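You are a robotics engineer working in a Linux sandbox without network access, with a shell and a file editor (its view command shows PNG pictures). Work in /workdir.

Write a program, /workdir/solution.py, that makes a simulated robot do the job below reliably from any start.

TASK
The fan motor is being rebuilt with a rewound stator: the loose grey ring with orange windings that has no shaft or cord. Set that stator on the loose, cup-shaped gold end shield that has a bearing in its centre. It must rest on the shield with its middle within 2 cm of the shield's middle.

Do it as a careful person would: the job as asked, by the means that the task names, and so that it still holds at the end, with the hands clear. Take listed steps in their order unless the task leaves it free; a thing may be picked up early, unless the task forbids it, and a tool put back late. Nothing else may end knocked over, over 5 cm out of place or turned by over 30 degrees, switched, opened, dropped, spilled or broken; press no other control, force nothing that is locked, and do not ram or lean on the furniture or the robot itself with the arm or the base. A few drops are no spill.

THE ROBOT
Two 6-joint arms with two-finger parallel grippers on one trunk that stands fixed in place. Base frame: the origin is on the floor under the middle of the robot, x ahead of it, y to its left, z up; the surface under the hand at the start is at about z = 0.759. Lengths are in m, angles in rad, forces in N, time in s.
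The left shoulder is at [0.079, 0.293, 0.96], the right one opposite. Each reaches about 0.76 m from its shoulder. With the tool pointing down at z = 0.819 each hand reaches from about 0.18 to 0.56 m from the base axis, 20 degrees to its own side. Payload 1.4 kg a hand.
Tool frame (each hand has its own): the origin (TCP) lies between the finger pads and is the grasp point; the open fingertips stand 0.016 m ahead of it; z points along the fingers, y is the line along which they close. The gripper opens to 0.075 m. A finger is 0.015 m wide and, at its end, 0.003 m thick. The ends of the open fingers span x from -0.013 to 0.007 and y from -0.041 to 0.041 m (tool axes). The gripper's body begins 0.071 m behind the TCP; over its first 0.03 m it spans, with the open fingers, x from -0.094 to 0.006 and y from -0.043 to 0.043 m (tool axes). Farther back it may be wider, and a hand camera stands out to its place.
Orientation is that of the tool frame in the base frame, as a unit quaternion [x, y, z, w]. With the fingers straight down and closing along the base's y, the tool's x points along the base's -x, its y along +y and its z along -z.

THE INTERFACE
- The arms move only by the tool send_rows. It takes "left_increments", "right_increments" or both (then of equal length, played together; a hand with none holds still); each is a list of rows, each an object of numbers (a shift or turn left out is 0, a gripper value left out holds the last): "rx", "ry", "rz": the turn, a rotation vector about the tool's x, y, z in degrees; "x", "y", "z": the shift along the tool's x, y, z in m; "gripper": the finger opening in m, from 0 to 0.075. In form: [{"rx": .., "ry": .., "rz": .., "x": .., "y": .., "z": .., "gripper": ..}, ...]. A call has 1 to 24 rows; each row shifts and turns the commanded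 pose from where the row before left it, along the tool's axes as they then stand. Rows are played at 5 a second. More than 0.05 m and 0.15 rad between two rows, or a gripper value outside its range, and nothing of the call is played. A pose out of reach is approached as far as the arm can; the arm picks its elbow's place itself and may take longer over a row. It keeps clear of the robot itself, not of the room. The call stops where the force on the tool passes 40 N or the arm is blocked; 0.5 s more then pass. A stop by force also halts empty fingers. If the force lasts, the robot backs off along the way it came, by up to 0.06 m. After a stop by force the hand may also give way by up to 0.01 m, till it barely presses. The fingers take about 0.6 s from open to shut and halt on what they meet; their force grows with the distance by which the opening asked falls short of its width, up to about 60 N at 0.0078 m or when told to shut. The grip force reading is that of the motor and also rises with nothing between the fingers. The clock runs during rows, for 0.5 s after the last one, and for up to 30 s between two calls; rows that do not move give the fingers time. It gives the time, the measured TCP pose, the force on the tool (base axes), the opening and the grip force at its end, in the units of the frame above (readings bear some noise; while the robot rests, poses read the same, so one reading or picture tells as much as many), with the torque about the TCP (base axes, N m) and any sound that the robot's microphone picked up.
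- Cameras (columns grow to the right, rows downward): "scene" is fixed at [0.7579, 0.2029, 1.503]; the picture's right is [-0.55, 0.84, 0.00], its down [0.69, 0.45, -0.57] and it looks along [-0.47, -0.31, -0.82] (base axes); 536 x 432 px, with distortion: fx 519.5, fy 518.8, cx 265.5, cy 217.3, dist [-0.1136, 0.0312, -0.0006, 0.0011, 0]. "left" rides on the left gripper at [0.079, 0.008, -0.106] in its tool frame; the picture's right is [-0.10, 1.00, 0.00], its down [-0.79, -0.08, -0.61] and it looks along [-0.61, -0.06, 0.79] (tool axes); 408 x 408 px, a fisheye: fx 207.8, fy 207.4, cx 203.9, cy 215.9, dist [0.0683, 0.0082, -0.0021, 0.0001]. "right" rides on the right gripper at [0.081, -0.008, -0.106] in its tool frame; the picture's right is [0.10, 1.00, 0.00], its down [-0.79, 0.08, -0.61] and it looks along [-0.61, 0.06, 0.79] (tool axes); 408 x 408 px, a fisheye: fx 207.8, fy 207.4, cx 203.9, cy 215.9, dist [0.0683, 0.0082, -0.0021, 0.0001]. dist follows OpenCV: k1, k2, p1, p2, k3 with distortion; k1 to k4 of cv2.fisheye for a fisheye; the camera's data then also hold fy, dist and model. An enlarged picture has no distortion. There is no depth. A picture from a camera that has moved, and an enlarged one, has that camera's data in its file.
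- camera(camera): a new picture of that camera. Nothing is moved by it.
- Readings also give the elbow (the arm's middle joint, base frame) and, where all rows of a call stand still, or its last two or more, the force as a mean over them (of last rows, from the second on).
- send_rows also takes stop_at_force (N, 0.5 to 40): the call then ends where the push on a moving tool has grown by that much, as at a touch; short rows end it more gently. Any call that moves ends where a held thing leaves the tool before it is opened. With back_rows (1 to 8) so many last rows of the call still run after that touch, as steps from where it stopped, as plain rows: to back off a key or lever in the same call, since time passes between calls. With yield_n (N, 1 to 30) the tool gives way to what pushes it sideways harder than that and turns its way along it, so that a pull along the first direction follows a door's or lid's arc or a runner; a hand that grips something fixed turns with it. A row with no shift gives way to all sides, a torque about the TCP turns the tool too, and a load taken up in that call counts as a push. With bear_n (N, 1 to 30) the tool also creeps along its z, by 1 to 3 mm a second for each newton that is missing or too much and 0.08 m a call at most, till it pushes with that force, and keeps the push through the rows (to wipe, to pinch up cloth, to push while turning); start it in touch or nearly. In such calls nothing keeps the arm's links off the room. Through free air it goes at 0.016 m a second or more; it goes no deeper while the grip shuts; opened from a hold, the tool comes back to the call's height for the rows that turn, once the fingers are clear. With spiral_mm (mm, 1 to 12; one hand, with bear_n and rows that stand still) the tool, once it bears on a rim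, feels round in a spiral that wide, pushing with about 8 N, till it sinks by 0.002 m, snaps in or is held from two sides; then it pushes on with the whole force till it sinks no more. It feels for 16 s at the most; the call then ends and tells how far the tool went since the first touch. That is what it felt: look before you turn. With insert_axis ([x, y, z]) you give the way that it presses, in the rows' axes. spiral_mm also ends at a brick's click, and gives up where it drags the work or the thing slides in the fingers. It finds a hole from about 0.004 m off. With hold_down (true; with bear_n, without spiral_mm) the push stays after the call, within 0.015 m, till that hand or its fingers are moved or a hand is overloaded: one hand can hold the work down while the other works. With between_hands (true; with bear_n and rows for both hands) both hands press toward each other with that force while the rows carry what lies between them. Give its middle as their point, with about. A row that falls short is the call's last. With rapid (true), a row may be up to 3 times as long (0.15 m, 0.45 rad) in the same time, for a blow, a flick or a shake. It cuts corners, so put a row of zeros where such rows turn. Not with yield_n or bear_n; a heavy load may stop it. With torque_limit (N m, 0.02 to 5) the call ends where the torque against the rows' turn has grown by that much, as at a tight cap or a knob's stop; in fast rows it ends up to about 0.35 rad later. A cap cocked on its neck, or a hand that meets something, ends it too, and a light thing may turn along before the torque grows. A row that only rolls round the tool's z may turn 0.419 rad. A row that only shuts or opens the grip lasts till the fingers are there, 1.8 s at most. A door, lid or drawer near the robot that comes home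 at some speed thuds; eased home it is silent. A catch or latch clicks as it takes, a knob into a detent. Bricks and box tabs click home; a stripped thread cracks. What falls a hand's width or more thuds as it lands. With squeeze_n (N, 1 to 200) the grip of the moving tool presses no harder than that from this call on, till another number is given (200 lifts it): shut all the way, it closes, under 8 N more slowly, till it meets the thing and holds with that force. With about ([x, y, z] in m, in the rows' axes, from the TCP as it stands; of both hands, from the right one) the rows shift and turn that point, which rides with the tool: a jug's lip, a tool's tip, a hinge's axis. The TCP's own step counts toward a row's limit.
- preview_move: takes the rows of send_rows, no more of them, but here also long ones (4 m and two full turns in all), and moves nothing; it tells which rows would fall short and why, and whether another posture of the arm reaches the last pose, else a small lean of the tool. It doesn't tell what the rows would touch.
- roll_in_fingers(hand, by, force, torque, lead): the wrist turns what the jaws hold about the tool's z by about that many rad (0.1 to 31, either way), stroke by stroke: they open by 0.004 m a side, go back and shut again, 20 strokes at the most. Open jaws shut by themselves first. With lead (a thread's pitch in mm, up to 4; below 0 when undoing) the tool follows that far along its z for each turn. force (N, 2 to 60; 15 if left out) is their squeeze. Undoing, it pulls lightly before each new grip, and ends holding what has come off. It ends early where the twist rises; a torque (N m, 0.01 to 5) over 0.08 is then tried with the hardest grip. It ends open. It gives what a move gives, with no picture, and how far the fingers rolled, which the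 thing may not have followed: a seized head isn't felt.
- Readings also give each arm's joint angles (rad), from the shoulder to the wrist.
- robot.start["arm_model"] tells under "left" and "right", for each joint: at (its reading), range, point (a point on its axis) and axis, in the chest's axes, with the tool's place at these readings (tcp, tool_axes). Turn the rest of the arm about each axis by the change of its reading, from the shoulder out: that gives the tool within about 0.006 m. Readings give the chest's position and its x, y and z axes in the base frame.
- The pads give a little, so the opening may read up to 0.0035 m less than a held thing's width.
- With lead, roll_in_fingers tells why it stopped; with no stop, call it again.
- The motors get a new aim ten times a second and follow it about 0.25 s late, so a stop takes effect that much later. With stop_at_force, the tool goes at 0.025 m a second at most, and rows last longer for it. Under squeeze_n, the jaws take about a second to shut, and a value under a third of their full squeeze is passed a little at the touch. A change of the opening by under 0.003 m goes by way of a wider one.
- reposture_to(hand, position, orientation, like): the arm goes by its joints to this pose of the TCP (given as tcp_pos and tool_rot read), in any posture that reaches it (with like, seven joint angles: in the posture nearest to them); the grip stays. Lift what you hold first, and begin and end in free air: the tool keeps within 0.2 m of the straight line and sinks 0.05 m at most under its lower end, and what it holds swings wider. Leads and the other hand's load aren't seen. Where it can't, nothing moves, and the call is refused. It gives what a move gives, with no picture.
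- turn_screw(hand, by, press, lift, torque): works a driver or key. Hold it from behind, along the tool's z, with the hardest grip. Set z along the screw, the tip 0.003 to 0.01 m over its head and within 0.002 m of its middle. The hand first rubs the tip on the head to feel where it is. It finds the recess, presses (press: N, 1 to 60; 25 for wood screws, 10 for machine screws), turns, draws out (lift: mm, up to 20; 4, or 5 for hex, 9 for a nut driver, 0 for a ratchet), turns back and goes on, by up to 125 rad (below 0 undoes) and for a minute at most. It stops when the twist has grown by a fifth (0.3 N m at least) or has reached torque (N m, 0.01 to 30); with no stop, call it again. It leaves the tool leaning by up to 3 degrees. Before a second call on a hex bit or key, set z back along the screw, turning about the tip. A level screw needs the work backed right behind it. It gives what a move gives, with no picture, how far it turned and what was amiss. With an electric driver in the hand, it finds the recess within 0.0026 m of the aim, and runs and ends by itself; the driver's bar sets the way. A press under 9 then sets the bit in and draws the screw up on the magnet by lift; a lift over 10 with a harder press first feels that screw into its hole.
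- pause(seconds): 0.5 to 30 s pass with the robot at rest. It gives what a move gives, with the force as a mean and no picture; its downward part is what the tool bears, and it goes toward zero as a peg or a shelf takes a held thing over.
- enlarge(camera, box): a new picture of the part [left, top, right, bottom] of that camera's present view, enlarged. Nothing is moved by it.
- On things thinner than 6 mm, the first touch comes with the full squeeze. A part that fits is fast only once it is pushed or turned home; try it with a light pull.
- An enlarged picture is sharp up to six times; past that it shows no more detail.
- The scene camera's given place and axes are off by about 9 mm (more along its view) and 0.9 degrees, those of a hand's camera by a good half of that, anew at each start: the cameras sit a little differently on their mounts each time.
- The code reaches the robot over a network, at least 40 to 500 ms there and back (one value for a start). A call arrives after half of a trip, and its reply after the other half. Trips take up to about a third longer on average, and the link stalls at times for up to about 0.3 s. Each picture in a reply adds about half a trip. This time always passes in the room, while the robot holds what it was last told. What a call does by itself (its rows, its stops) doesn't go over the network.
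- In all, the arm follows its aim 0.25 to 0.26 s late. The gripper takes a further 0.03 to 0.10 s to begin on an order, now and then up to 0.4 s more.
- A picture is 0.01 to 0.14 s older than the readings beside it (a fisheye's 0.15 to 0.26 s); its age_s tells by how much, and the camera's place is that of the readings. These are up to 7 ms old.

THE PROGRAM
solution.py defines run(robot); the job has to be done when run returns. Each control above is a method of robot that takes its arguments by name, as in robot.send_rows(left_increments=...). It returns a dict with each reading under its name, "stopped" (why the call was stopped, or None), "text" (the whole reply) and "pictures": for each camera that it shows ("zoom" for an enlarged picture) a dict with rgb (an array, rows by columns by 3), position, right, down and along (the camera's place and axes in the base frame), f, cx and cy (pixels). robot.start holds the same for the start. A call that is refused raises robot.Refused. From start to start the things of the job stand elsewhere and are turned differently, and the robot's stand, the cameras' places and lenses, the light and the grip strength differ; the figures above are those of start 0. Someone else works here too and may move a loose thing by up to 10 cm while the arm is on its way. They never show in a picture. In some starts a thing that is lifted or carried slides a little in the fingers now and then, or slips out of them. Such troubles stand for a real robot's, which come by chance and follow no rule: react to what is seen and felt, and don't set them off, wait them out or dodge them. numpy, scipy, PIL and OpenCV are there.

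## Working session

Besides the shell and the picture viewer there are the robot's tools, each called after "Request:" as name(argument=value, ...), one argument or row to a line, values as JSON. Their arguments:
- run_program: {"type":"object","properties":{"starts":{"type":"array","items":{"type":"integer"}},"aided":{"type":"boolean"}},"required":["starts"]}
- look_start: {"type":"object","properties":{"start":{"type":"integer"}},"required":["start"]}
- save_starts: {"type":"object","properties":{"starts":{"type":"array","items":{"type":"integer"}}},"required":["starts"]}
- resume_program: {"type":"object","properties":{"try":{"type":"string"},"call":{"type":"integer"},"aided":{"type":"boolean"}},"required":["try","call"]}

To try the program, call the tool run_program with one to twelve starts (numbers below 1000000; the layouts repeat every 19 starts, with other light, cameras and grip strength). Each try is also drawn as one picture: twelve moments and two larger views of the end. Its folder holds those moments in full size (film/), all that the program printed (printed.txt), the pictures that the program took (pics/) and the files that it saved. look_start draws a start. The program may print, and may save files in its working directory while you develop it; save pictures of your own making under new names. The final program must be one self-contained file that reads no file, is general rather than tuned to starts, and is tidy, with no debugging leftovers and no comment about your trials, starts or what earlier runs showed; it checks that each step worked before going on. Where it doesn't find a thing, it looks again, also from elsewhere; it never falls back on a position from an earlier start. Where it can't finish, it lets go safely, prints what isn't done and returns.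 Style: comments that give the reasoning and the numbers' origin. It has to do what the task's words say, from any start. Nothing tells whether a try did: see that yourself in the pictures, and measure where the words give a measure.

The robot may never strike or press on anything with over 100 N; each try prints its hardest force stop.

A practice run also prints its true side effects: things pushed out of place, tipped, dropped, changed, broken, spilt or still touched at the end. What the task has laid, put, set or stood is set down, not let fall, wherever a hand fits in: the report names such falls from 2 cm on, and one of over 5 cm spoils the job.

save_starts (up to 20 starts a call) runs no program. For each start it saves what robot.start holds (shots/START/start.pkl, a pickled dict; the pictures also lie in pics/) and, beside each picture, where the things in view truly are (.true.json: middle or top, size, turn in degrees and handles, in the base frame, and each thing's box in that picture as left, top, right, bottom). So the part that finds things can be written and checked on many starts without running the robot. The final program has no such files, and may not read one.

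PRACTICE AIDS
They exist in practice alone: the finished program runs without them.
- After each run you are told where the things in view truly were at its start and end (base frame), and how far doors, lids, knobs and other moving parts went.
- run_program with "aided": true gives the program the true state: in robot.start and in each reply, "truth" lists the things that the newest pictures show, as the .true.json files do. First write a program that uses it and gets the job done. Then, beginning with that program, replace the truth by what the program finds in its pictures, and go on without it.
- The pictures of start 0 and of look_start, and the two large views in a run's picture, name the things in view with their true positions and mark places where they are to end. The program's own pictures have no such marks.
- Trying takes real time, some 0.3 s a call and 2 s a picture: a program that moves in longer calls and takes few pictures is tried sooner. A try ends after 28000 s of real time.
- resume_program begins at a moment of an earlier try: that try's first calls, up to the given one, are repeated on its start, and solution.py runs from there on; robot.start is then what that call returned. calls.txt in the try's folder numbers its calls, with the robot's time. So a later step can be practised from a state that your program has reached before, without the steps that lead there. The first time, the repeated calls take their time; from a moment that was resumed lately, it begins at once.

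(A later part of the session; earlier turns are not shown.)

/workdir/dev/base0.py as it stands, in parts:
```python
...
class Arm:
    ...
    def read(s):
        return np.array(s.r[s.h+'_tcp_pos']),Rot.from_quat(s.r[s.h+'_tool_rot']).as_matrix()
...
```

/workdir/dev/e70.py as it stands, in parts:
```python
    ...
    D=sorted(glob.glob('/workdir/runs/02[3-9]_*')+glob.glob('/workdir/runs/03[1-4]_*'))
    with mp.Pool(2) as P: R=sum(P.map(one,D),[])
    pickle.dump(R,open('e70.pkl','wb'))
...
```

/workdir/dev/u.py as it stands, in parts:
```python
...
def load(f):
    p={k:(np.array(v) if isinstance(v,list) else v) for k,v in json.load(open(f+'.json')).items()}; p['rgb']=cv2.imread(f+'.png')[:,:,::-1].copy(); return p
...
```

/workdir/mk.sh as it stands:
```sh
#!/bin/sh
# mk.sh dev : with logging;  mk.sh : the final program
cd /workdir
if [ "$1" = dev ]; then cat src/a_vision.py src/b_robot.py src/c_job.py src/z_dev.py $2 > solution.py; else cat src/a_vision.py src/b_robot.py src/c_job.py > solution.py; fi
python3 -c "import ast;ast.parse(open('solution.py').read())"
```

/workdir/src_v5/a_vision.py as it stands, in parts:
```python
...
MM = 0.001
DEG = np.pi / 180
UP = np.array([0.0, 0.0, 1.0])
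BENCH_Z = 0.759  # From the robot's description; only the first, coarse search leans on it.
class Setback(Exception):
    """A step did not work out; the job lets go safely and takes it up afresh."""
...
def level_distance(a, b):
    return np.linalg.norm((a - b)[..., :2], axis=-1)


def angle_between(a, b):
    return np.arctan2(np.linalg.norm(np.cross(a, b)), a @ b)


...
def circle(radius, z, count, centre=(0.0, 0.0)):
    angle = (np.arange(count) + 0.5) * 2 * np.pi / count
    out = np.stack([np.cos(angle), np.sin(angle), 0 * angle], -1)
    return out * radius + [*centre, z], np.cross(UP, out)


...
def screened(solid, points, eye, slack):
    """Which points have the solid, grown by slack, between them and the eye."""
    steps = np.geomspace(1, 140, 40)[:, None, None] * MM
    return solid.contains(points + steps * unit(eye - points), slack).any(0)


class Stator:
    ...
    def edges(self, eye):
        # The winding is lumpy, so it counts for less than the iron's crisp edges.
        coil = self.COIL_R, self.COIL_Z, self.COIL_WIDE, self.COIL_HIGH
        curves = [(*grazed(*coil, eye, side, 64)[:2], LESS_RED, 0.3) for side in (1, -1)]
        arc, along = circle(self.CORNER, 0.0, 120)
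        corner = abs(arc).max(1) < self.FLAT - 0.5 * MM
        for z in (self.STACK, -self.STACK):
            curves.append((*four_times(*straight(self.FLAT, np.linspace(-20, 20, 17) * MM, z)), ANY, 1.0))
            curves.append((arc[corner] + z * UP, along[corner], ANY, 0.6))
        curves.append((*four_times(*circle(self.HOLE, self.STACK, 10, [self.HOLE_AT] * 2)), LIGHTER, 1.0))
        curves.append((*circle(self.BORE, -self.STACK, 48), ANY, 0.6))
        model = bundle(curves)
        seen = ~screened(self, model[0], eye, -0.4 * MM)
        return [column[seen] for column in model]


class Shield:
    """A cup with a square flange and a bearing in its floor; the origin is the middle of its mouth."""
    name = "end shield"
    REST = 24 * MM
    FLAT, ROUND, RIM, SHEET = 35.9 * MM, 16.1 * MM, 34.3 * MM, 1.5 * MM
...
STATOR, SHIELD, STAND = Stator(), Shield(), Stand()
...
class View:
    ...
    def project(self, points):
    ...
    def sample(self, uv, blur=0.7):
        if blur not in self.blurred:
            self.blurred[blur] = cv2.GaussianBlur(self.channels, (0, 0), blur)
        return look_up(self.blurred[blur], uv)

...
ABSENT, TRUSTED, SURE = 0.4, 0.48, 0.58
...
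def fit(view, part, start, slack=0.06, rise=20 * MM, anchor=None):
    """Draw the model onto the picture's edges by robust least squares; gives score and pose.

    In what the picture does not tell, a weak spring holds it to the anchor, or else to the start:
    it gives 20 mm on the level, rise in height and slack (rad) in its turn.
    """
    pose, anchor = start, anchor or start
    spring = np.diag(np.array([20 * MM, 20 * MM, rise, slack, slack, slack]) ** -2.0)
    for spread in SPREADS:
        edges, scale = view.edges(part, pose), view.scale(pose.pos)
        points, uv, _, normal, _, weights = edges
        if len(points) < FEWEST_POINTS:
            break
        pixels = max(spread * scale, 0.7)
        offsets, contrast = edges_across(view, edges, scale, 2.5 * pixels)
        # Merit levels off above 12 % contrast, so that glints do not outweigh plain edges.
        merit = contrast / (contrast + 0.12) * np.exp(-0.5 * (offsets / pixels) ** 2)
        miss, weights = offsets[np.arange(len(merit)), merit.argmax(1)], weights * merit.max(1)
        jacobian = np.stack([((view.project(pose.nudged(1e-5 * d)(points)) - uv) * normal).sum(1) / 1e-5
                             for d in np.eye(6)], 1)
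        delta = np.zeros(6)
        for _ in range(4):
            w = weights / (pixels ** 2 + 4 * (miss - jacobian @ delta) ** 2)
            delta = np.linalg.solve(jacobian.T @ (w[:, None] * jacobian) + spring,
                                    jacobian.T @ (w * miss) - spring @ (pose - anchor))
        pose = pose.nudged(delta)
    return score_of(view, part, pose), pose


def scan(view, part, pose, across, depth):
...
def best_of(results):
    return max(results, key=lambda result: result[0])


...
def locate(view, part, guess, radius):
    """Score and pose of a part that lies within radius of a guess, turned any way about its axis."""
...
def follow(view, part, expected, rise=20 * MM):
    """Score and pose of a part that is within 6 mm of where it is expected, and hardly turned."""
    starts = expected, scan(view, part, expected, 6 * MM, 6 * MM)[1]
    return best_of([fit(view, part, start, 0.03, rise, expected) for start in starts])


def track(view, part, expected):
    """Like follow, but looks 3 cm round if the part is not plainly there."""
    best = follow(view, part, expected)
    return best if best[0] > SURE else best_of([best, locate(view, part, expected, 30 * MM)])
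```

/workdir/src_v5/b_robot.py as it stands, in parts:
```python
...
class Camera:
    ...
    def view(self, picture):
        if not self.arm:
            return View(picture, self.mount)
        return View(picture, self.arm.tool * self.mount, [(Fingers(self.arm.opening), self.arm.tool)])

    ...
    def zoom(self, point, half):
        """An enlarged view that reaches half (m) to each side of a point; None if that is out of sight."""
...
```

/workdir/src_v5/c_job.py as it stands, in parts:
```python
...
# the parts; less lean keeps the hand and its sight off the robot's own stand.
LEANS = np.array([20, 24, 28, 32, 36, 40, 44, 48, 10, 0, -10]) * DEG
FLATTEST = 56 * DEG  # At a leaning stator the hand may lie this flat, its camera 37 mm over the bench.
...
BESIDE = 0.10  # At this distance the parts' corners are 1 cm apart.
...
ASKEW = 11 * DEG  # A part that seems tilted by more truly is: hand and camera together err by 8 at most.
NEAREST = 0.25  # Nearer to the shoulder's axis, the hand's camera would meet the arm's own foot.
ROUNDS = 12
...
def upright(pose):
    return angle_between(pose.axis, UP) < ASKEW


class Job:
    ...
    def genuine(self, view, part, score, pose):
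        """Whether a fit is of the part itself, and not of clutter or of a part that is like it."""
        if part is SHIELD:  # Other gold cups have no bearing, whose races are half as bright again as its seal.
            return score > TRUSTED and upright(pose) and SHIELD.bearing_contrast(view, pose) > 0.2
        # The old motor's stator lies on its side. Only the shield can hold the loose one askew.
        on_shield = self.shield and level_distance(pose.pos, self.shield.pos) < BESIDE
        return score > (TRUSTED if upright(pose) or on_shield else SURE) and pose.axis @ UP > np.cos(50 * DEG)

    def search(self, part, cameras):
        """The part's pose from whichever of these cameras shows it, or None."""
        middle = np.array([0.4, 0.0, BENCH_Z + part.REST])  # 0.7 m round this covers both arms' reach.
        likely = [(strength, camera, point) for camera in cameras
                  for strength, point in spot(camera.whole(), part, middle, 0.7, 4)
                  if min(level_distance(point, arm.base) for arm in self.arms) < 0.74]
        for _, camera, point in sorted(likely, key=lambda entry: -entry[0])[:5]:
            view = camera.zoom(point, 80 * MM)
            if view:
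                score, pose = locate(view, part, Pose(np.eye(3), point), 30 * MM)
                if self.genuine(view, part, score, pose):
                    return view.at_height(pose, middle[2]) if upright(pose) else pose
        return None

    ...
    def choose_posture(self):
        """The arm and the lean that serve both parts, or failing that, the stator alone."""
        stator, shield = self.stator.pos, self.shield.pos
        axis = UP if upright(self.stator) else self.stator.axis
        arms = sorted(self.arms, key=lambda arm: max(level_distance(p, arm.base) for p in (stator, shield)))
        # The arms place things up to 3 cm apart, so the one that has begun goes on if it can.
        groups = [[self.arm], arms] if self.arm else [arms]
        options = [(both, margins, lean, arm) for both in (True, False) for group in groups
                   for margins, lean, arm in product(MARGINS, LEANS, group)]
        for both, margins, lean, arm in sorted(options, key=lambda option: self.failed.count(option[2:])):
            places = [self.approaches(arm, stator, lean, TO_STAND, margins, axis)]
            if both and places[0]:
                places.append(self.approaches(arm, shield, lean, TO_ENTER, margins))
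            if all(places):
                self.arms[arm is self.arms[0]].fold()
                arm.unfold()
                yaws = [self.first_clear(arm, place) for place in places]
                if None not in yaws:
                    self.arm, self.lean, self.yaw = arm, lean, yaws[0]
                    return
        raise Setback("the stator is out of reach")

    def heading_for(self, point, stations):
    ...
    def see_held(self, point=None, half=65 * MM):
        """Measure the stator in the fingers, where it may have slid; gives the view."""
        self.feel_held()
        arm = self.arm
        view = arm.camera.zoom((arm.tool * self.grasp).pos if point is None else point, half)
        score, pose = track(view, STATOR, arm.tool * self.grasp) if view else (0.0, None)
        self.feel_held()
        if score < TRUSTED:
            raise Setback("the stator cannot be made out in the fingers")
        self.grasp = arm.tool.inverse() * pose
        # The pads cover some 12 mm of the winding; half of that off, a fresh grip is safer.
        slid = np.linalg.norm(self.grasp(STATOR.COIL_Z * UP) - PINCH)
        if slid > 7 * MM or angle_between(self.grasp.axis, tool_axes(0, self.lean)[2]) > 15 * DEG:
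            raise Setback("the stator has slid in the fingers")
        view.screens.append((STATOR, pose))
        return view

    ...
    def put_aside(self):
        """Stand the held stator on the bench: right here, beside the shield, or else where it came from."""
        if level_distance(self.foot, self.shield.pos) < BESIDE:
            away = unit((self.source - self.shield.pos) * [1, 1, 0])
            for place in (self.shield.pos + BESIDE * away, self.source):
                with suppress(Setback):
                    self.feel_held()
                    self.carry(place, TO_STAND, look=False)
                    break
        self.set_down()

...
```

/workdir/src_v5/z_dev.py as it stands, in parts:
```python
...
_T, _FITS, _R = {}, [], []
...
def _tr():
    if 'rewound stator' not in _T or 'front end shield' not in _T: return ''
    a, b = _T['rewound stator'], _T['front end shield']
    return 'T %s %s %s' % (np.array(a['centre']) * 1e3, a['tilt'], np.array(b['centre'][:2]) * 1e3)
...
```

```bash
cd /workdir/dev; sed -i "s#^    with mp.Pool#    import os; D=[d for d in D if os.path.exists(d+'/fits.pkl')]\n    with mp.Pool#" e70.py; OMP_NUM_THREADS=1 timeout 570 python3 e70.py
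```

```text
1913 tracks; follow<=SURE: 41
025_start155 11 follow 0.44 final 0.67 diff 17.2 moved 13.5 mf 5.4 err 8 red 0.57
029_start171 31 follow 0.57 final 0.60 diff 2.0 moved 0.7 mf 1.7 err 4 red 0.51
029_start171 69 follow 0.57 final 0.58 diff 1.7 moved 1.2 mf 0.7 err 4 red 0.49
029_start173 9 follow 0.53 final 0.53 diff 4.8 moved 4.9 mf 0.3 err 9 red 0.77
032_start1104 18 follow 0.35 final 0.62 diff 5.2 moved 4.0 mf 5.2 err 12 red 0.73
032_start1110 10 follow 0.29 final 0.64 diff 1.9 moved 1.3 mf 2.8 err 4 red 0.83
034_start1142 8 follow 0.56 final 0.61 diff 35.1 moved 35.0 mf 0.1 err 36 red 0.24
red good [0.04, 0.09, 0.39, 0.49, 0.69, 0.87]
false? 032_start1108 20 locate s 0.52 err 41 red 0.17 tilt 17
false? 032_start1108 29 locate s 0.52 err 39 red 0.17 tilt 17
false? 032_start1108 37 locate s 0.51 err 39 red 0.16 tilt 17
false? 032_start1108 45 locate s 0.52 err 38 red 0.16 tilt 18
false? 032_start1108 53 locate s 0.52 err 40 red 0.18 tilt 17
false? 032_start1108 81 locate s 0.51 err 343 red -0.19 tilt 16
false? 032_start1108 104 locate s 0.56 err 362 red -0.17 tilt 16
false? 032_start1108 113 locate s 0.54 err 511 red 0.02 tilt 16
false? 033_start1134 21 locate s 0.54 err 49 red 0.07 tilt 41
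false? 033_start1134 32 locate s 0.48 err 51 red -0.35 tilt 39
false? 033_start1134 48 locate s 0.51 err 47 red -0.17 tilt 37
false? 033_start1134 54 locate s 0.50 err 620 red -0.01 tilt 1
false? 033_start1134 68 locate s 0.52 err 47 red -0.35 tilt 37
false? 033_start1134 79 locate s 0.48 err 46 red 0.02 tilt 39
false? 033_start1134 90 locate s 0.56 err 58 red 0.06 tilt 41
false? 033_start1134 94 locate s 0.55 err 149 red 0.01 tilt 39
false? 033_start1134 101 locate s 0.55 err 57 red 0.04 tilt 41
false? 033_start1134 105 locate s 0.53 err 150 red 0.01 tilt 39
false? 033_start1134 113 locate s 0.50 err 484 red 0.21 tilt 28
false? 033_start1134 118 locate s 0.50 err 45 red -0.07 tilt 37
false? 033_start1134 131 locate s 0.54 err 52 red -0.37 tilt 38
false? 033_start1134 142 locate s 0.49 err 51 red -0.36 tilt 39
false? 033_start1134 158 locate s 0.48 err 621 red 0.22 tilt 39
false? 033_start1134 159 locate s 0.52 err 437 red 0.05 tilt 29
false? 033_start1134 161 locate s 0.50 err 410 red 0.07 tilt 38
false? 033_start1134 162 locate s 0.49 err 504 red 0.01 tilt 39
false? 033_start1134 168 locate s 0.51 err 456 red 0.18 tilt 42
false? 033_start1134 177 locate s 0.49 err 51 red -0.37 tilt 39
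false? 033_start1134 192 locate s 0.50 err 47 red 0.04 tilt 39
false? 033_start1134 203 locate s 0.50 err 47 red 0.02 tilt 38
false? 033_start1134 214 locate s 0.56 err 55 red 0.04 tilt 41
false? 033_start1134 219 locate s 0.57 err 145 red 0.01 tilt 39
false? 033_start1134 225 locate s 0.57 err 55 red 0.03 tilt 41
false? 033_start1134 227 locate s 0.55 err 57 red 0.06 tilt 41
false? 033_start1134 231 locate s 0.57 err 148 red 0.01 tilt 39
false? 033_start1134 238 locate s 0.54 err 46 red 0.04 tilt 41
false? 033_start1134 243 locate s 0.53 err 155 red 0.01 tilt 39
false? 033_start1134 249 locate s 0.51 err 47 red 0.01 tilt 39
false? 033_start1134 260 locate s 0.55 err 56 red 0.05 tilt 41
false? 033_start1134 265 locate s 0.51 err 156 red 0.01 tilt 39
false? 033_start1134 273 locate s 0.55 err 58 red 0.04 tilt 41
false? 033_start1134 278 locate s 0.52 err 152 red 0.00 tilt 36
false? 033_start1134 289 locate s 0.52 err 438 red 0.05 tilt 29
false? 033_start1134 291 locate s 0.51 err 380 red 0.01 tilt 39
false? 033_start1134 299 locate s 0.49 err 510 red 0.19 tilt 29
false? 033_start1134 308 locate s 0.50 err 56 red -0.37 tilt 39
false? 033_start1134 319 locate s 0.56 err 50 red 0.04 tilt 41
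false? 033_start1134 323 locate s 0.55 err 154 red 0.01 tilt 39
false? 033_start1134 330 locate s 0.56 err 58 red 0.05 tilt 41
false? 033_start1134 334 locate s 0.54 err 149 red 0.01 tilt 39
false? 033_start1134 341 locate s 0.58 err 62 red 0.04 tilt 40
false? 033_start1134 345 locate s 0.55 err 142 red 0.01 tilt 39
false? 033_start1134 357 locate s 0.49 err 441 red 0.05 tilt 29
false? 033_start1134 360 locate s 0.56 err 386 red 0.03 tilt 31
false? 033_start1134 376 locate s 0.51 err 50 red -0.36 tilt 38
false? 033_start1134 388 locate s 0.50 err 468 red 0.20 tilt 28
false? 033_start1134 393 locate s 0.50 err 47 red -0.17 tilt 37
false? 033_start1134 404 locate s 0.49 err 44 red 0.03 tilt 39
false? 033_start1134 415 locate s 0.52 err 55 red 0.04 tilt 40
false? 033_start1134 419 locate s 0.55 err 150 red 0.01 tilt 38
false? 033_start1134 434 locate s 0.52 err 648 red -0.01 tilt 39
false? 033_start1134 444 locate s 0.51 err 45 red -0.19 tilt 37
false? 033_start1134 455 locate s 0.48 err 42 red 0.02 tilt 39
false? 033_start1134 465 locate s 0.49 err 621 red -0.01 tilt 1
false? 033_start1134 476 locate s 0.57 err 60 red 0.04 tilt 41
false? 033_start1134 479 locate s 0.51 err 511 red 0.20 tilt 28
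false? 033_start1134 486 locate s 0.57 err 56 red 0.04 tilt 41
false? 033_start1134 488 locate s 0.54 err 449 red 0.25 tilt 38
false? 033_start1134 496 locate s 0.48 err 56 red 0.00 tilt 39
false? 034_start1142 8 track s 0.61 err 36 red 0.24 tilt 18
false? 034_start1149 17 locate s 0.58 err 120 red 0.12 tilt 41
false? 034_start1149 21 locate s 0.51 err 538 red 0.04 tilt 20
false? 034_start1149 48 locate s 0.48 err 439 red 0.05 tilt 42
false? 034_start1149 60 locate s 0.49 err 484 red 0.10 tilt 30
false? 034_start1149 77 locate s 0.48 err 486 red 0.10 tilt 31
false? 034_start1149 113 locate s 0.56 err 585 red 0.68 tilt 44
false? 034_start1149 120 locate s 0.53 err 517 red 0.22 tilt 28
false? 034_start1149 146 locate s 0.48 err 472 red 0.10 tilt 30
false? 034_start1149 150 locate s 0.50 err 513 red 0.11 tilt 37
false? 034_start1149 165 locate s 0.59 err 583 red 0.69 tilt 44
false? 034_start1149 168 locate s 0.51 err 464 red 0.10 tilt 30
false? 034_start1149 170 locate s 0.61 err 119 red 0.12 tilt 41
false? 034_start1149 180 locate s 0.52 err 462 red 0.05 tilt 31
false? 034_start1149 184 locate s 0.49 err 519 red 0.11 tilt 37
```

```bash
cd /workdir/dev; cat > e71.py <<'E'
from u import *
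R=pickle.load(open('e70.pkl','rb'))
L=[r for r in R if r['s']>TRUSTED and r['err']<35]
print(len(L), 'nan', sum(np.isnan(r['red']) for r in L))
for r in sorted([r for r in L if r['red']<.44],key=lambda r:r['red']): print(r['d'],r['i'],r['tag'],'s %.2f err %.0f red %.2f tilt %.0f true %.0f'%(r['s'],r['err'],r['red'],r['tilt'],r['tt']))
E
python3 e71.py
```

```text
2255 nan 0
033_start1134 426 locate s 0.54 err 25 red 0.04 tilt 41 true 123
033_start1134 428 locate s 0.53 err 30 red 0.08 tilt 41 true 123
033_start1134 120 locate s 0.51 err 31 red 0.09 tilt 40 true 123
032_start1108 68 locate s 0.48 err 34 red 0.11 tilt 20 true 28
032_start1108 119 locate s 0.49 err 34 red 0.14 tilt 20 true 28
032_start1108 60 locate s 0.50 err 33 red 0.14 tilt 20 true 28
033_start1134 271 locate s 0.51 err 30 red 0.18 tilt 41 true 123
025_start152 11 track s 0.63 err 8 red 0.29 tilt 1 true 0
024_start142 3 locate s 0.60 err 21 red 0.33 tilt 4 true 0
025_start152 24 track s 0.69 err 8 red 0.34 tilt 0 true 0
025_start152 26 track s 0.64 err 8 red 0.34 tilt 0 true 1
025_start152 18 track s 0.68 err 7 red 0.34 tilt 8 true 7
034_start1185 55 track s 0.61 err 6 red 0.35 tilt 0 true 0
025_start152 20 track s 0.68 err 7 red 0.36 tilt 8 true 8
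025_start152 10 track s 0.74 err 9 red 0.36 tilt 0 true 0
025_start152 14 track s 0.58 err 9 red 0.37 tilt 1 true 1
025_start152 16 track s 0.69 err 8 red 0.37 tilt 8 true 8
028_start173 30 track s 0.59 err 10 red 0.37 tilt 2 true 3
025_start152 28 track s 0.64 err 9 red 0.39 tilt 0 true 1
033_start1108 12 locate s 0.57 err 6 red 0.39 tilt 33 true 33
024_start139 3 locate s 0.63 err 3 red 0.39 tilt 0 true 0
025_start152 9 track s 0.73 err 11 red 0.39 tilt 0 true 0
028_start185 0 locate s 0.66 err 11 red 0.39 tilt 1 true 0
029_start185 0 locate s 0.66 err 11 red 0.39 tilt 1 true 0
025_start152 22 track s 0.69 err 7 red 0.39 tilt 8 true 8
033_start1125 13 locate s 0.68 err 9 red 0.40 tilt 33 true 32
033_start1108 33 track s 0.68 err 2 red 0.40 tilt 0 true 0
034_start1185 4 track s 0.70 err 7 red 0.40 tilt 0 true 0
025_start152 7 track s 0.73 err 10 red 0.40 tilt 0 true 0
029_start129 2 locate s 0.63 err 6 red 0.40 tilt 0 true 0
024_start140 26 track s 0.57 err 8 red 0.40 tilt 0 true 0
034_start1185 3 locate s 0.66 err 6 red 0.41 tilt 1 true 0
033_start1108 23 track s 0.54 err 1 red 0.41 tilt 9 true 9
024_start142 28 track s 0.61 err 10 red 0.41 tilt 0 true 0
033_start1108 13 track s 0.59 err 4 red 0.41 tilt 33 true 33
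033_start1108 19 track s 0.58 err 3 red 0.41 tilt 8 true 8
031_start40404 2 locate s 0.64 err 2 red 0.41 tilt 1 true 0
033_start1128 12 locate s 0.53 err 12 red 0.42 tilt 27 true 27
033_start1128 3 locate s 0.64 err 6 red 0.42 tilt 1 true 0
024_start140 2 locate s 0.70 err 10 red 0.42 tilt 4 true 0
028_start185 86 locate s 0.65 err 13 red 0.42 tilt 1 true 0
025_start168 0 locate s 0.64 err 14 red 0.42 tilt 2 true 0
034_start1185 41 track s 0.66 err 7 red 0.42 tilt 8 true 8
028_start179 2 locate s 0.64 err 12 red 0.43 tilt 4 true 0
034_start1147 53 track s 0.66 err 6 red 0.43 tilt 0 true 0
033_start1108 21 track s 0.57 err 2 red 0.43 tilt 8 true 8
024_start139 27 track s 0.64 err 2 red 0.43 tilt 0 true 0
024_start139 2 locate s 0.64 err 4 red 0.43 tilt 2 true 0
033_start1108 0 locate s 0.70 err 21 red 0.44 tilt 1 true 0
032_start1108 0 locate s 0.70 err 21 red 0.44 tilt 1 true 0
033_start1108 16 track s 0.60 err 4 red 0.44 tilt 33 true 32
```

```bash
cd /workdir; python3 - <<'E'
def sub(f,a,b):
    s=open(f).read(); assert s.count(a)==1,(f,a,s.count(a)); open(f,'w').write(s.replace(a,b))
A,C='src/a_vision.py','src/c_job.py'
sub(A,'''        seen = ~screened(self, model[0], eye, -0.4 * MM)
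        return [column[seen] for column in model]
''','''        seen = ~screened(self, model[0], eye, -0.4 * MM)
        return [column[seen] for column in model]

    def redness(self, view, pose):
        """Red less green along the upper winding, as a share of its brightness."""
        values = view.sample(view.project(pose(circle(self.COIL_R, self.COIL_Z + self.COIL_HIGH / 2, 48)[0])))
        return np.median(values[:, 1] / values[:, 0])
''')
sub(A,'''    """Like follow, but looks 3 cm round if the part is not plainly there."""
    best = follow(view, part, expected)
    return best if best[0] > SURE else best_of([best, locate(view, part, expected, 30 * MM)])
''','''    """Like follow, but if the part is not plainly there, a clearly better fit within 3 cm is taken."""
    near = follow(view, part, expected)
    wide = near if near[0] > SURE else locate(view, part, expected, 30 * MM)
    return wide if wide[0] > near[0] + SURE - TRUSTED else near
''')
sub(C,"48, 10, 0, -10]) * DEG","48, 10, 0, -10, -20]) * DEG")
sub(C,'''        # The old motor's stator lies on its side. Only the shield can hold the loose one askew.
        on_shield = self.shield and level_distance(pose.pos, self.shield.pos) < BESIDE
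        return score > (TRUSTED if upright(pose) or on_shield else SURE) and pose.axis @ UP > np.cos(50 * DEG)
''','''        # The old motor's stator lies on its side. The loose one leans steeply only on the shield's edge.
        on_shield = self.shield and level_distance(pose.pos, self.shield.pos) < BESIDE
        return (score > (TRUSTED if upright(pose) or on_shield else SURE)
                and angle_between(pose.axis, UP) < (50 if on_shield else 30) * DEG
                and STATOR.redness(view, pose) > 0.2)  # Copper has 0.3 to 0.9, gold about 0.1.
''')
sub(C,'''        """The arm and the lean that serve both parts, or failing that, the stator alone."""''','''        """Take the arm and the lean that serve both parts, or else the stator alone; False if none does."""''')
sub(C,'''                    self.arm, self.lean, self.yaw = arm, lean, yaws[0]
                    return
        raise Setback("the stator is out of reach")
''','''                    self.arm, self.lean, self.yaw = arm, lean, yaws[0]
                    return True
        return False
''')
sub(C,'''        for _ in range(4):
            self.choose_posture()
            over = self.stator.pos
''','''        for _ in range(4):
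            if not self.choose_posture():
                # The scene camera errs by up to 3 cm, so the hand looks from that much farther within reach.
                self.stator.pos[0] += 30 * MM * np.sign(MIDDLE[0] - self.stator.pos[0])
                if not self.choose_posture():
                    raise Setback("the stator is out of reach")
            over = self.stator.pos
''')
sub(C,'''        middle = np.array([0.4, 0.0, BENCH_Z + part.REST])  # 0.7 m round this covers both arms' reach.
''','''        middle = MIDDLE + part.REST * UP
''')
sub(C,'''NEAREST = 0.25''','''MIDDLE = np.array([0.4, 0.0, BENCH_Z])  # 0.7 m round this covers both arms' reach.
NEAREST = 0.25''')
sub(C,'''        if slid > 7 * MM or''','''        if slid > 6 * MM or''')
sub(C,'''        """Stand the held stator on the bench: right here, beside the shield, or else where it came from."""
        if level_distance(self.foot, self.shield.pos) < BESIDE:
''','''        """Set the held stator down right here, unless that is on the shield's edge, where it would topple."""
        if 15 * MM < level_distance(self.foot, self.shield.pos) < BESIDE:
''')
E
cat src/x_drop.py src/x_moved.py
cat > src/x_lean.py <<'E'

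LEANS = np.array([-20]) * DEG
E
./mk.sh dev src/x_lean.py; python3 -c "
for s in (1204,1205,1206,1202,1223,1166): print(s,s%19)"
```

```text
# forced slip-outs near the shield, and a shield that is gone once the hand is over it
_reach = Job.reach_shield
def _drop(self):
    _reach(self)
    if _T.get('dropped'): return
    _T['dropped'] = True
    rng = np.random.default_rng(int(self.scene.lens['rgb'].sum()))
    axes = turn(UP * self.yaw)
    if rng.uniform() < GONE_SHARE:
        d = heading(self.yaw + rng.choice([-1, 1]) * rng.uniform(1, 2)) * rng.uniform(.03, .09)
        print('TEST shield believed off by', d * 1e3); self.shield = Pose(self.shield.rot, self.shield.pos + d); return
    r, a = rng.choice([38, 42, 46, 50, 55, 62]), rng.uniform(0, 6.28)
    off = np.r_[r * np.cos(a), r * np.sin(a), 14]
    self.bring(self.shield.pos + axes @ off * MM, .05, TILT * (r < 25))
    self.arm.send([{'gripper': .075}, {}, {}]); self.arm.send([{'gripper': 0.}, {}])
    self.arm.camera.zoom(self.shield.pos, .07)
    print('TEST dropped at', off, 'opening %.1f' % (self.arm.opening * 1e3), _tr())
Job.reach_shield = _drop
GONE_SHARE = 0

# fake: both parts are up to 10 cm from where they were first seen
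_find = Job.find
def _false(self, part):
    pose = _find(self, part)
    if not _T.get('faked' + part.name):
        _T['faked' + part.name] = True
        rng = np.random.default_rng(int(abs(pose.pos[0]) * 1e7))
        for _ in range(100):
            d = heading(rng.uniform(0, 6.28)) * rng.uniform(.05, .10); q = pose.pos + d
            if q[0] > .215 and level_distance(q, self.arms[0].base) < .62 and (part is STATOR or level_distance(q, self.stator.pos) > .1): break
        print('choose FAKE', part.name, d * 1e3)
        pose = Pose(pose.rot, q)
    return pose
Job.find = _false
1204 7
1205 8
1206 9
1202 5
1223 7
1166 7
```

Request:
run_program(
  starts=[1204,1205,1206,1202,1166],
  aided=true,
)

```text
start 1204: the program ran to its end; ended at 95 s after 73 calls; force stops 0; side effects: none; picture: runs/037_start1204/film.png
truly, at the start (base frame, m): rewound stator middle [0.215, -0.377, 0.782], turned 171.0 degrees; front end shield middle [0.259, -0.176, 0.771], turned -155.0 degrees; long self-tapping screw middle [0.529, -0.24, 0.763], turned -154.0 degrees; plain yoke clamp middle [0.568, -0.271, 0.763], turned 22.0 degrees; motor screw middle [0.569, -0.253, 0.763], turned 93.0 degrees; worn bearing middle [0.627, -0.058, 0.763], turned -90.0 degrees; cross-head screwdriver middle [0.705, -0.422, 0.771], turned 43.0 degrees
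truly, at the end (base frame, m): rewound stator middle [0.264, -0.173, 0.79], turned -135.0 degrees; front end shield middle [0.264, -0.174, 0.771], turned -151.0 degrees; long self-tapping screw middle [0.529, -0.24, 0.763], turned -154.0 degrees; motor screw middle [0.569, -0.253, 0.763], turned 93.0 degrees; plain yoke clamp middle [0.568, -0.271, 0.763], turned 22.0 degrees; worn bearing middle [0.627, -0.058, 0.763], turned -90.0 degrees; left front guard clip middle [0.648, 0.042, 0.838], turned to 90.0 degrees (shut 0.0, open 90.0)
truly, parts that move: left front guard clip turns from 0 (shut) to 90 (open) degrees: 90 at the start, 90 to 90 on the way, 90 at the end
choose_posture right lean -20 yaw -22
enter True
Done: the stator rests in the end shield, 0 mm off its middle.

start 1205: the program ran to its end; ended at 637 s after 442 calls; force stops 0; side effects: none; picture: runs/037_start1205/film.png
truly, at the start (base frame, m): rewound stator middle [0.232, -0.461, 0.782], turned 141.0 degrees; front end shield middle [0.339, -0.056, 0.771], turned -50.0 degrees; plain yoke clamp middle [0.568, -0.271, 0.763], turned 22.0 degrees; motor screw middle [0.569, -0.253, 0.763], turned 93.0 degrees; left front guard clip middle [0.648, 0.042, 0.838], turned to 90.0 degrees (shut 0.0, open 90.0); steel-bushed yoke clamp middle [0.632, -0.504, 0.763], turned -40.0 degrees; cross-head screwdriver middle [0.705, -0.422, 0.771], turned 43.0 degrees; motor cover middle [0.714, -0.014, 0.865], turned -3.0 degrees
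truly, at the end (base frame, m): rewound stator middle [0.309, -0.155, 0.782], turned -138.0 degrees; front end shield middle [0.339, -0.056, 0.771], turned -50.0 degrees; motor screw middle [0.569, -0.253, 0.763], turned 93.0 degrees; plain yoke clamp middle [0.568, -0.271, 0.763], turned 22.0 degrees; worn bearing middle [0.627, -0.058, 0.763], turned -90.0 degrees; left front guard clip middle [0.648, 0.042, 0.838], turned to 90.0 degrees (shut 0.0, open 90.0); motor cover middle [0.714, -0.014, 0.865], turned -3.0 degrees; motor screw middle [0.734, -0.128, 0.763], turned 103.0 degrees
truly, parts that move: left front guard clip turns from 0 (shut) to 90 (open) degrees: 90 at the start, 90 to 90 on the way, 90 at the end; meter switch turns from 0 (shut) to 90 (open) degrees: 0 at the start, 0 to 0 on the way, 0 at the end; right front guard clip turns from 0 (shut) to 90 (open) degrees: 90 at the start, 90 to 90 on the way, 90 at the end
choose_posture right lean -20 yaw -39
choose_posture right lean -20 yaw -43
Setback: the right arm does not reach on with this grip.
choose_posture right lean -20 yaw 24
choose_posture right lean -20 yaw 21
Setback: the right arm does not reach on with this grip.
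choose_posture right lean -20 yaw 33
choose_posture right lean -20 yaw 33
Setback: the stator is out of reach.
choose_posture right lean -20 yaw 33
choose_posture right lean -20 yaw 33
Setback: the stator is out of reach.
choose_posture right lean -20 yaw 33
choose_posture right lean -20 yaw 33
Setback: the stator is out of reach.
choose_posture right lean -20 yaw 33
choose_posture right lean -20 yaw 31
Setback: the right arm does not reach on with this grip.
choose_posture right lean -20 yaw 32
choose_posture right lean -20 yaw 31
Setback: the right arm does not reach on with this grip.
choose_posture right lean -20 yaw 32
choose_posture right lean -20 yaw 31
Setback: the right arm does not reach on with this grip.
choose_posture right lean -20 yaw 32
choose_posture right lean -20 yaw 31
Setback: the right arm does not reach on with this grip.
choose_posture right lean -20 yaw 32
choose_posture right lean -20 yaw 30
Setback: the right arm does not reach on with this grip.
choose_posture right lean -20 yaw 32
choose_posture right lean -20 yaw 30
Setback: the right arm does not reach on with this grip.
choose_posture right lean -20 yaw 32
choose_posture right lean -20 yaw 30
Setback: the right arm does not reach on with this grip.
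Not done: the stator is not seated on the end shield, as the right arm does not reach on with this grip.

start 1206: the program ran to its end; ended at 679 s after 491 calls; force stops 0; side effects: none; picture: runs/037_start1206/film.png
truly, at the start (base frame, m): rewound stator middle [0.231, -0.455, 0.782], turned 165.0 degrees; front end shield middle [0.363, -0.173, 0.771], turned -5.0 degrees; plain yoke clamp middle [0.568, -0.271, 0.763], turned 22.0 degrees
truly, at the end (base frame, m): rewound stator middle [0.337, -0.272, 0.782], turned -146.0 degrees; front end shield middle [0.363, -0.173, 0.771], turned -5.0 degrees; plain yoke clamp middle [0.568, -0.271, 0.763], turned 22.0 degrees; worn bearing middle [0.627, -0.058, 0.763], turned -90.0 degrees; steel-bushed yoke clamp middle [0.632, -0.504, 0.763], turned -40.0 degrees; cross-head screwdriver middle [0.705, -0.422, 0.771], turned 43.0 degrees; left front guard clip middle [0.648, 0.042, 0.838], turned to 90.0 degrees (shut 0.0, open 90.0); wound stator middle [0.775, -0.293, 0.797], turned -91.0 degrees; rotor shaft middle [0.775, -0.297, 0.797], turned to 0.0 degrees (shut 0.0, open 360.0)
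truly, parts that move: meter switch turns from 0 (shut) to 90 (open) degrees: 0 at the start, 0 to 0 on the way, 0 at the end; rotor shaft turns from 0 (shut) to 360 (open) degrees: 0 at the start, 0 to 0 on the way, 0 at the end; left front guard clip turns from 0 (shut) to 90 (open) degrees: 90 at the start, 90 to 90 on the way, 90 at the end
choose_posture right lean -20 yaw -42
Setback: the right arm does not reach on with this grip.
choose_posture right lean -20 yaw 6
Setback: the right arm does not reach on with this grip.
choose_posture right lean -20 yaw 5
Setback: the right arm does not reach on with this grip.
choose_posture right lean -20 yaw 6
Setback: the right arm does not reach on with this grip.
choose_posture right lean -20 yaw 6
Setback: the right arm does not reach on with this grip.
choose_posture right lean -20 yaw 6
Setback: the right arm does not reach on with this grip.
choose_posture right lean -20 yaw 6
Setback: the right arm does not reach on with this grip.
choose_posture right lean -20 yaw 6
Setback: the right arm does not reach on with this grip.
choose_posture right lean -20 yaw 6
Setback: the right arm does not reach on with this grip.
choose_posture right lean -20 yaw 6
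Setback: the right arm does not reach on with this grip.
choose_posture right lean -20 yaw 6
Setback: the right arm does not reach on with this grip.
choose_posture right lean -20 yaw 6
Setback: the right arm does not reach on with this grip.
Not done: the stator is not seated on the end shield, as the right arm does not reach on with this grip.

start 1202: the program ran to its end; ended at 172 s after 87 calls; force stops 0; side effects: none; picture: runs/037_start1202/film.png
truly, at the start (base frame, m): rewound stator middle [0.272, -0.358, 0.782], turned 74.0 degrees; front end shield middle [0.282, -0.109, 0.771], turned -175.0 degrees; long self-tapping screw middle [0.529, -0.24, 0.763], turned -154.0 degrees; motor screw middle [0.569, -0.253, 0.763], turned 93.0 degrees; steel-bushed yoke clamp middle [0.632, -0.504, 0.763], turned -40.0 degrees; cross-head screwdriver middle [0.705, -0.422, 0.771], turned 43.0 degrees; left front guard clip middle [0.648, 0.042, 0.838], turned to 90.0 degrees (shut 0.0, open 90.0); meter switch middle [0.516, -0.76, 0.782], turned to 0.0 degrees (shut 0.0, open 90.0); green motor lead middle [0.716, -0.353, 0.768]; base cap middle [0.726, -0.471, 0.764], turned -90.0 degrees
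truly, at the end (base frame, m): rewound stator middle [0.286, -0.105, 0.79], turned 134.0 degrees; front end shield middle [0.286, -0.105, 0.771], turned -178.0 degrees; long self-tapping screw middle [0.529, -0.24, 0.763], turned -154.0 degrees; motor screw middle [0.569, -0.253, 0.763], turned 93.0 degrees; plain yoke clamp middle [0.568, -0.271, 0.763], turned 22.0 degrees; worn bearing middle [0.627, -0.058, 0.763], turned -90.0 degrees; left front guard clip middle [0.648, 0.042, 0.838], turned to 90.0 degrees (shut 0.0, open 90.0); fibre spacer middle [0.67, -0.265, 0.761], turned -115.0 degrees; motor cover middle [0.714, -0.014, 0.865], turned -3.0 degrees
truly, parts that move: left front guard clip turns from 0 (shut) to 90 (open) degrees: 90 at the start, 90 to 90 on the way, 90 at the end; meter switch turns from 0 (shut) to 90 (open) degrees: 0 at the start, 0 to 0 on the way, 0 at the end; right front guard clip turns from 0 (shut) to 90 (open) degrees: 90 at the start, 90 to 90 on the way, 90 at the end
choose_posture right lean -20 yaw -15
enter True
Done: the stator rests in the end shield, 2 mm off its middle.

start 1166: the program ran to its end; ended at 114 s after 74 calls; force stops 0; side effects: none; picture: runs/037_start1166/film.png
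truly, at the start (base frame, m): rewound stator middle [0.215, -0.377, 0.782], turned 171.0 degrees; front end shield middle [0.259, -0.176, 0.771], turned -155.0 degrees; plain yoke clamp middle [0.568, -0.271, 0.763], turned 22.0 degrees; cross-head screwdriver middle [0.705, -0.422, 0.771], turned 43.0 degrees
truly, at the end (base frame, m): rewound stator middle [0.264, -0.172, 0.79], turned -128.0 degrees; front end shield middle [0.264, -0.172, 0.771], turned -155.0 degrees; motor screw middle [0.569, -0.253, 0.763], turned 93.0 degrees; plain yoke clamp middle [0.568, -0.271, 0.763], turned 22.0 degrees
choose_posture right lean -20 yaw -27
choose_posture right lean -20 yaw -25
enter True
Done: the stator rests in the end shield, 1 mm off its middle.
```

View /workdir/runs/037_start1204/film.png

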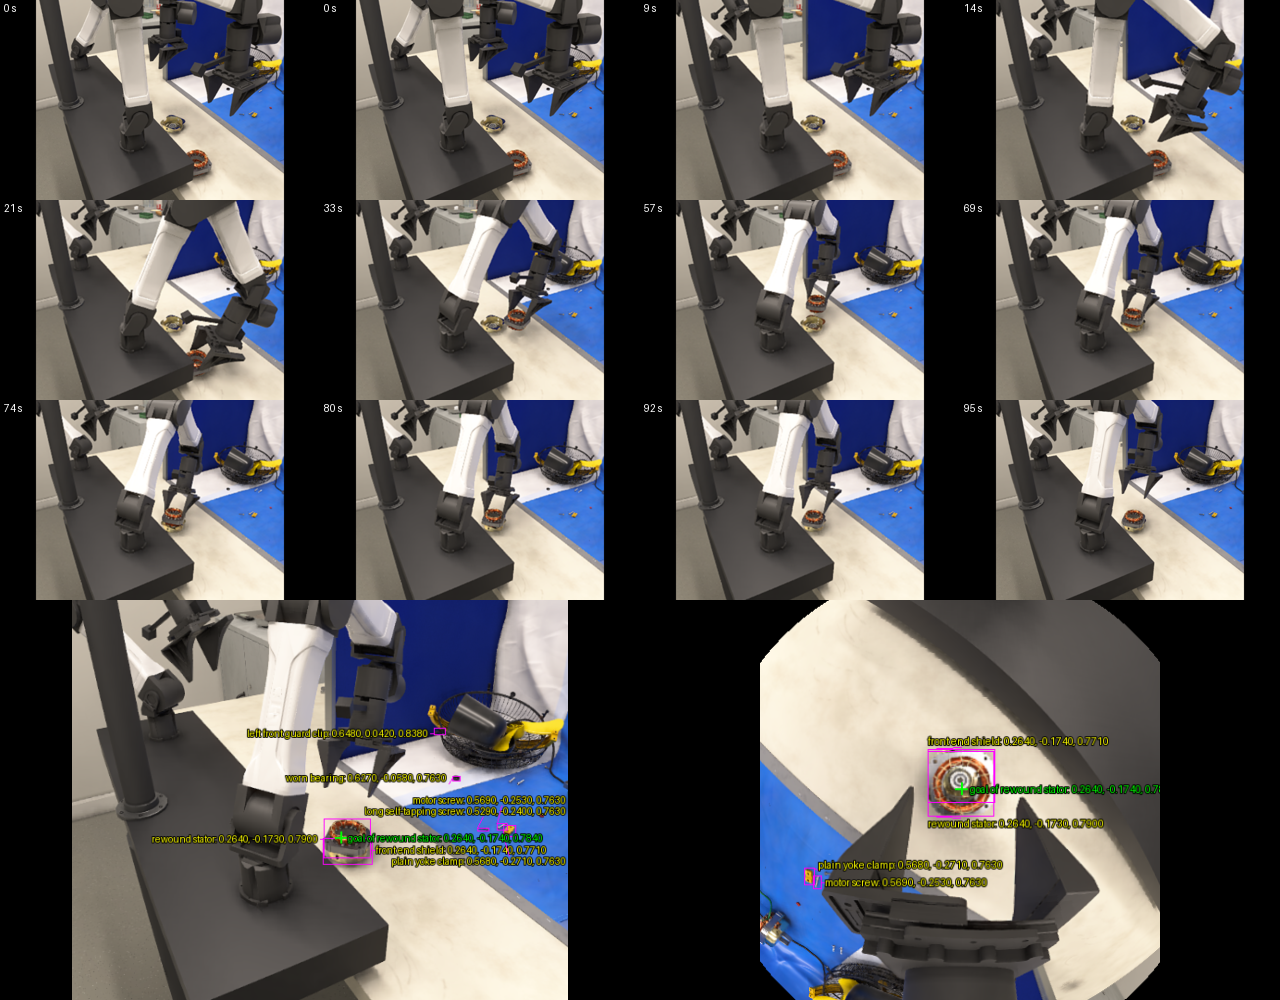

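```bash
cd /workdir; grep -v "^heading_for" runs/037_start1202/log.txt | cut -c1-190 | grep -v "see_held\|track" | head -40
```

```text
   #0 locate stator 0.72 at [ 258.8 -348.3  778.4] moved [ 2.8  2.7 -3.6] tilt 1 cpu 0.5 t 0 T [ 272. -358.  782.] 0 [ 282. -109.]
   #1 locate shield 0.69 at [ 279.7 -125.1  794.7] moved [-9.3  9.9 11.7] tilt 4 cpu 0.5 t 6 T [ 272. -358.  782.] 0 [ 282. -109.]
choose_posture right lean -20 yaw -15
calibrate [  73.5  -10.8 -101.5] score 0.96
   #2 locate stator 0.77 at [ 274.  -360.3  777.8] moved [16.8 -9.3 -4.2] tilt 3 cpu 0.6 t 14 T [ 272. -358.  782.] 0 [ 282. -109.]
   #10 locate shield 0.39 at [271.3 -98.5 770.4] moved [-12.3  30.3 -12.6] tilt 3 cpu 4.1 t 43 T [ 322. -113.  819.] 1 [ 282. -109.]
   #11 locate shield 0.32 at [804.8 268.3 771.6] moved [ 38.8  49.3 -11.4] tilt 4 cpu 2.8 t 43 T [ 322. -112.  819.] 1 [ 282. -109.]
   #12 locate shield 0.60 at [ 265.5 -103.5  785.4] moved [3.5 4.5 2.4] tilt 1 cpu 0.4 t 43 T [ 322. -112.  818.] 1 [ 282. -109.]
   #14 locate shield 0.72 at [ 275.4 -101.4  781.3] moved [ 8.8 -0.9 -1.7] tilt 2 cpu 4.0 t 74 T [301. -79. 817.] 1 [ 282. -109.]
   #16 follow shield 0.88 at [ 274.9 -104.7  780.4] moved [-0.6 -1.4 -1.9] tilt 0 cpu 0.1 t 107 T [ 281. -112.  819.] 7 [ 282. -109.]
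step_to [-5.  0. 15.] -> [-5.3 -1.  12.2] true [-5.6 -1.5 13. ] F [2.7, 4.5, -5.2] elbow 1.44
   #18 follow shield 0.91 at [ 273.8 -103.5  778.9] moved [-1.1  1.2 -1.5] tilt 0 cpu 0.1 t 111 T [ 282. -110.  810.] 7 [ 282. -109.]
step_to [-5.  0.  0.] -> [-3.5 -0.8  4.9] true [-3.5 -0.7  4. ] F [-1.0, 0.0, -1.8] elbow 1.45
   #20 follow shield 0.90 at [ 273.6 -103.2  778.7] moved [-0.2  0.3 -0.2] tilt 0 cpu 0.1 t 114 T [ 282. -110.  807.] 7 [ 282. -109.]
step_to [-4.   0.   0.9] -> [-3.1 -0.6  2.5] true [-3.5 -0.7  1. ] F [-1.9, -3.4, -2.7] elbow 1.45
   #22 follow shield 0.92 at [ 273.2 -103.1  777.8] moved [-0.4  0.  -0.8] tilt 0 cpu 0.1 t 117 T [ 281. -110.  805.] 7 [ 282. -109.]
step_to [-4.   0.  -1.5] -> [-4.4 -0.3  0.1] true [-4.2 -0.  -1. ] F [2.0, -0.2, -0.2] elbow 1.45
   #24 follow shield 0.90 at [ 273.1 -103.4  779. ] moved [-0.1 -0.2  1.2] tilt 1 cpu 0.1 t 121 T [ 284. -108.  802.] 8 [ 282. -109.]
step_to [ 5.   0.1 -5.5] -> [-0.6 -0.4 -3.6] true [-1.1 -0.7 -4. ] F [-3.5, -4.0, -1.3] elbow 1.39
   #26 follow shield 0.90 at [ 273.5 -103.   779.4] moved [0.4 0.3 0.4] tilt 1 cpu 0.1 t 124 T [ 284. -108.  802.] 8 [ 282. -109.]
step_to [ 2.4  0.  -5.5] -> [-0.5 -0.3 -3.6] true [-1.1 -0.7 -4. ] F [4.3, 3.1, -1.7] elbow 1.40
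   #28 follow shield 0.90 at [ 273.4 -103.3  779.2] moved [-0.1 -0.2 -0.2] tilt 2 cpu 0.1 t 128 T [ 283. -108.  802.] 8 [ 282. -109.]
step_to [ 2.5  0.  -5.5] -> [-0.5 -0.1 -3.5] true [-1.8  0.  -4. ] F [4.4, 2.8, -1.5] elbow 1.41
   #30 follow shield 0.89 at [ 273.9 -103.9  778.9] moved [ 0.5 -0.7 -0.3] tilt 2 cpu 0.1 t 131 T [ 283. -108.  802.] 8 [ 282. -109.]
step_to [ 2.5  0.  -5.5] -> [-0.3 -0.2 -3.4] true [-1.8  0.  -4. ] F [-0.9, 0.5, -0.7] elbow 1.41
   #32 follow shield 0.74 at [278.9 -98.8 778.9] moved [ 5.   5.1 -0.1] tilt 2 cpu 0.1 t 134 T [ 286. -105.  792.] 3 [ 285. -105.]
step_to [ 0.7 -0.2 -4.4] -> [  1.2  -0.4 -12.4] true [ -0.5  -0.7 -14. ] F [3.7, 3.0, -3.2] elbow 1.63
   #34 follow shield 0.84 at [278.5 -98.4 779.3] moved [-0.3  0.4  0.4] tilt 3 cpu 0.1 t 137 T [ 286. -104.  791.] 2 [ 286. -104.]
step_to [ -1.3  -0.4 -18.4] -> [  1.2  -0.4 -14.2] true [ -0.8   0.  -15. ] F [-2.6, -3.8, 0.2] elbow 1.60
   #36 follow shield 0.85 at [278.8 -99.  779.2] moved [ 0.3 -0.5 -0.1] tilt 2 cpu 0.1 t 140 T [ 286. -105.  791.] 1 [ 286. -104.]
step_to [  1.2  -0.4 -19. ] -> [  1.1  -0.7 -14.9] true [ -1.1  -0.7 -15. ] F [-3.8, -3.2, 2.0] elbow 1.59
enter True
Done: the stator rests in the end shield, 2 mm off its middle.
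```

```bash
cd /workdir; cat > src/x_slid.py <<'E'

# a faked slide at one of the first steps of the entry
_step = Job.step_to
def _slid(self, *a, **k):
    r = _step(self, *a, **k)
    _T['steps'] = _T.get('steps', 0) + 1
    if _T['steps'] == np.random.default_rng(int(self.scene.lens['rgb'].sum())).choice([1, 1, 1, 2, 3, 4, 5, 6]):
        print('TEST slid at step', _T['steps'], r); raise Setback('FAKE slide')
    return r
Job.step_to = _slid
_rel = Job.release
def _release(self):
    _rel(self); self.arm.camera.zoom(self.stator.pos, .07); print('TEST released', _tr())
Job.release = _release
E
./mk.sh dev src/x_slid.py; python3 -c "print([(s,s%19) for s in range(1235,1247)])"
```

```text
[(1235, 0), (1236, 1), (1237, 2), (1238, 3), (1239, 4), (1240, 5), (1241, 6), (1242, 7), (1243, 8), (1244, 9), (1245, 10), (1246, 11)]
```

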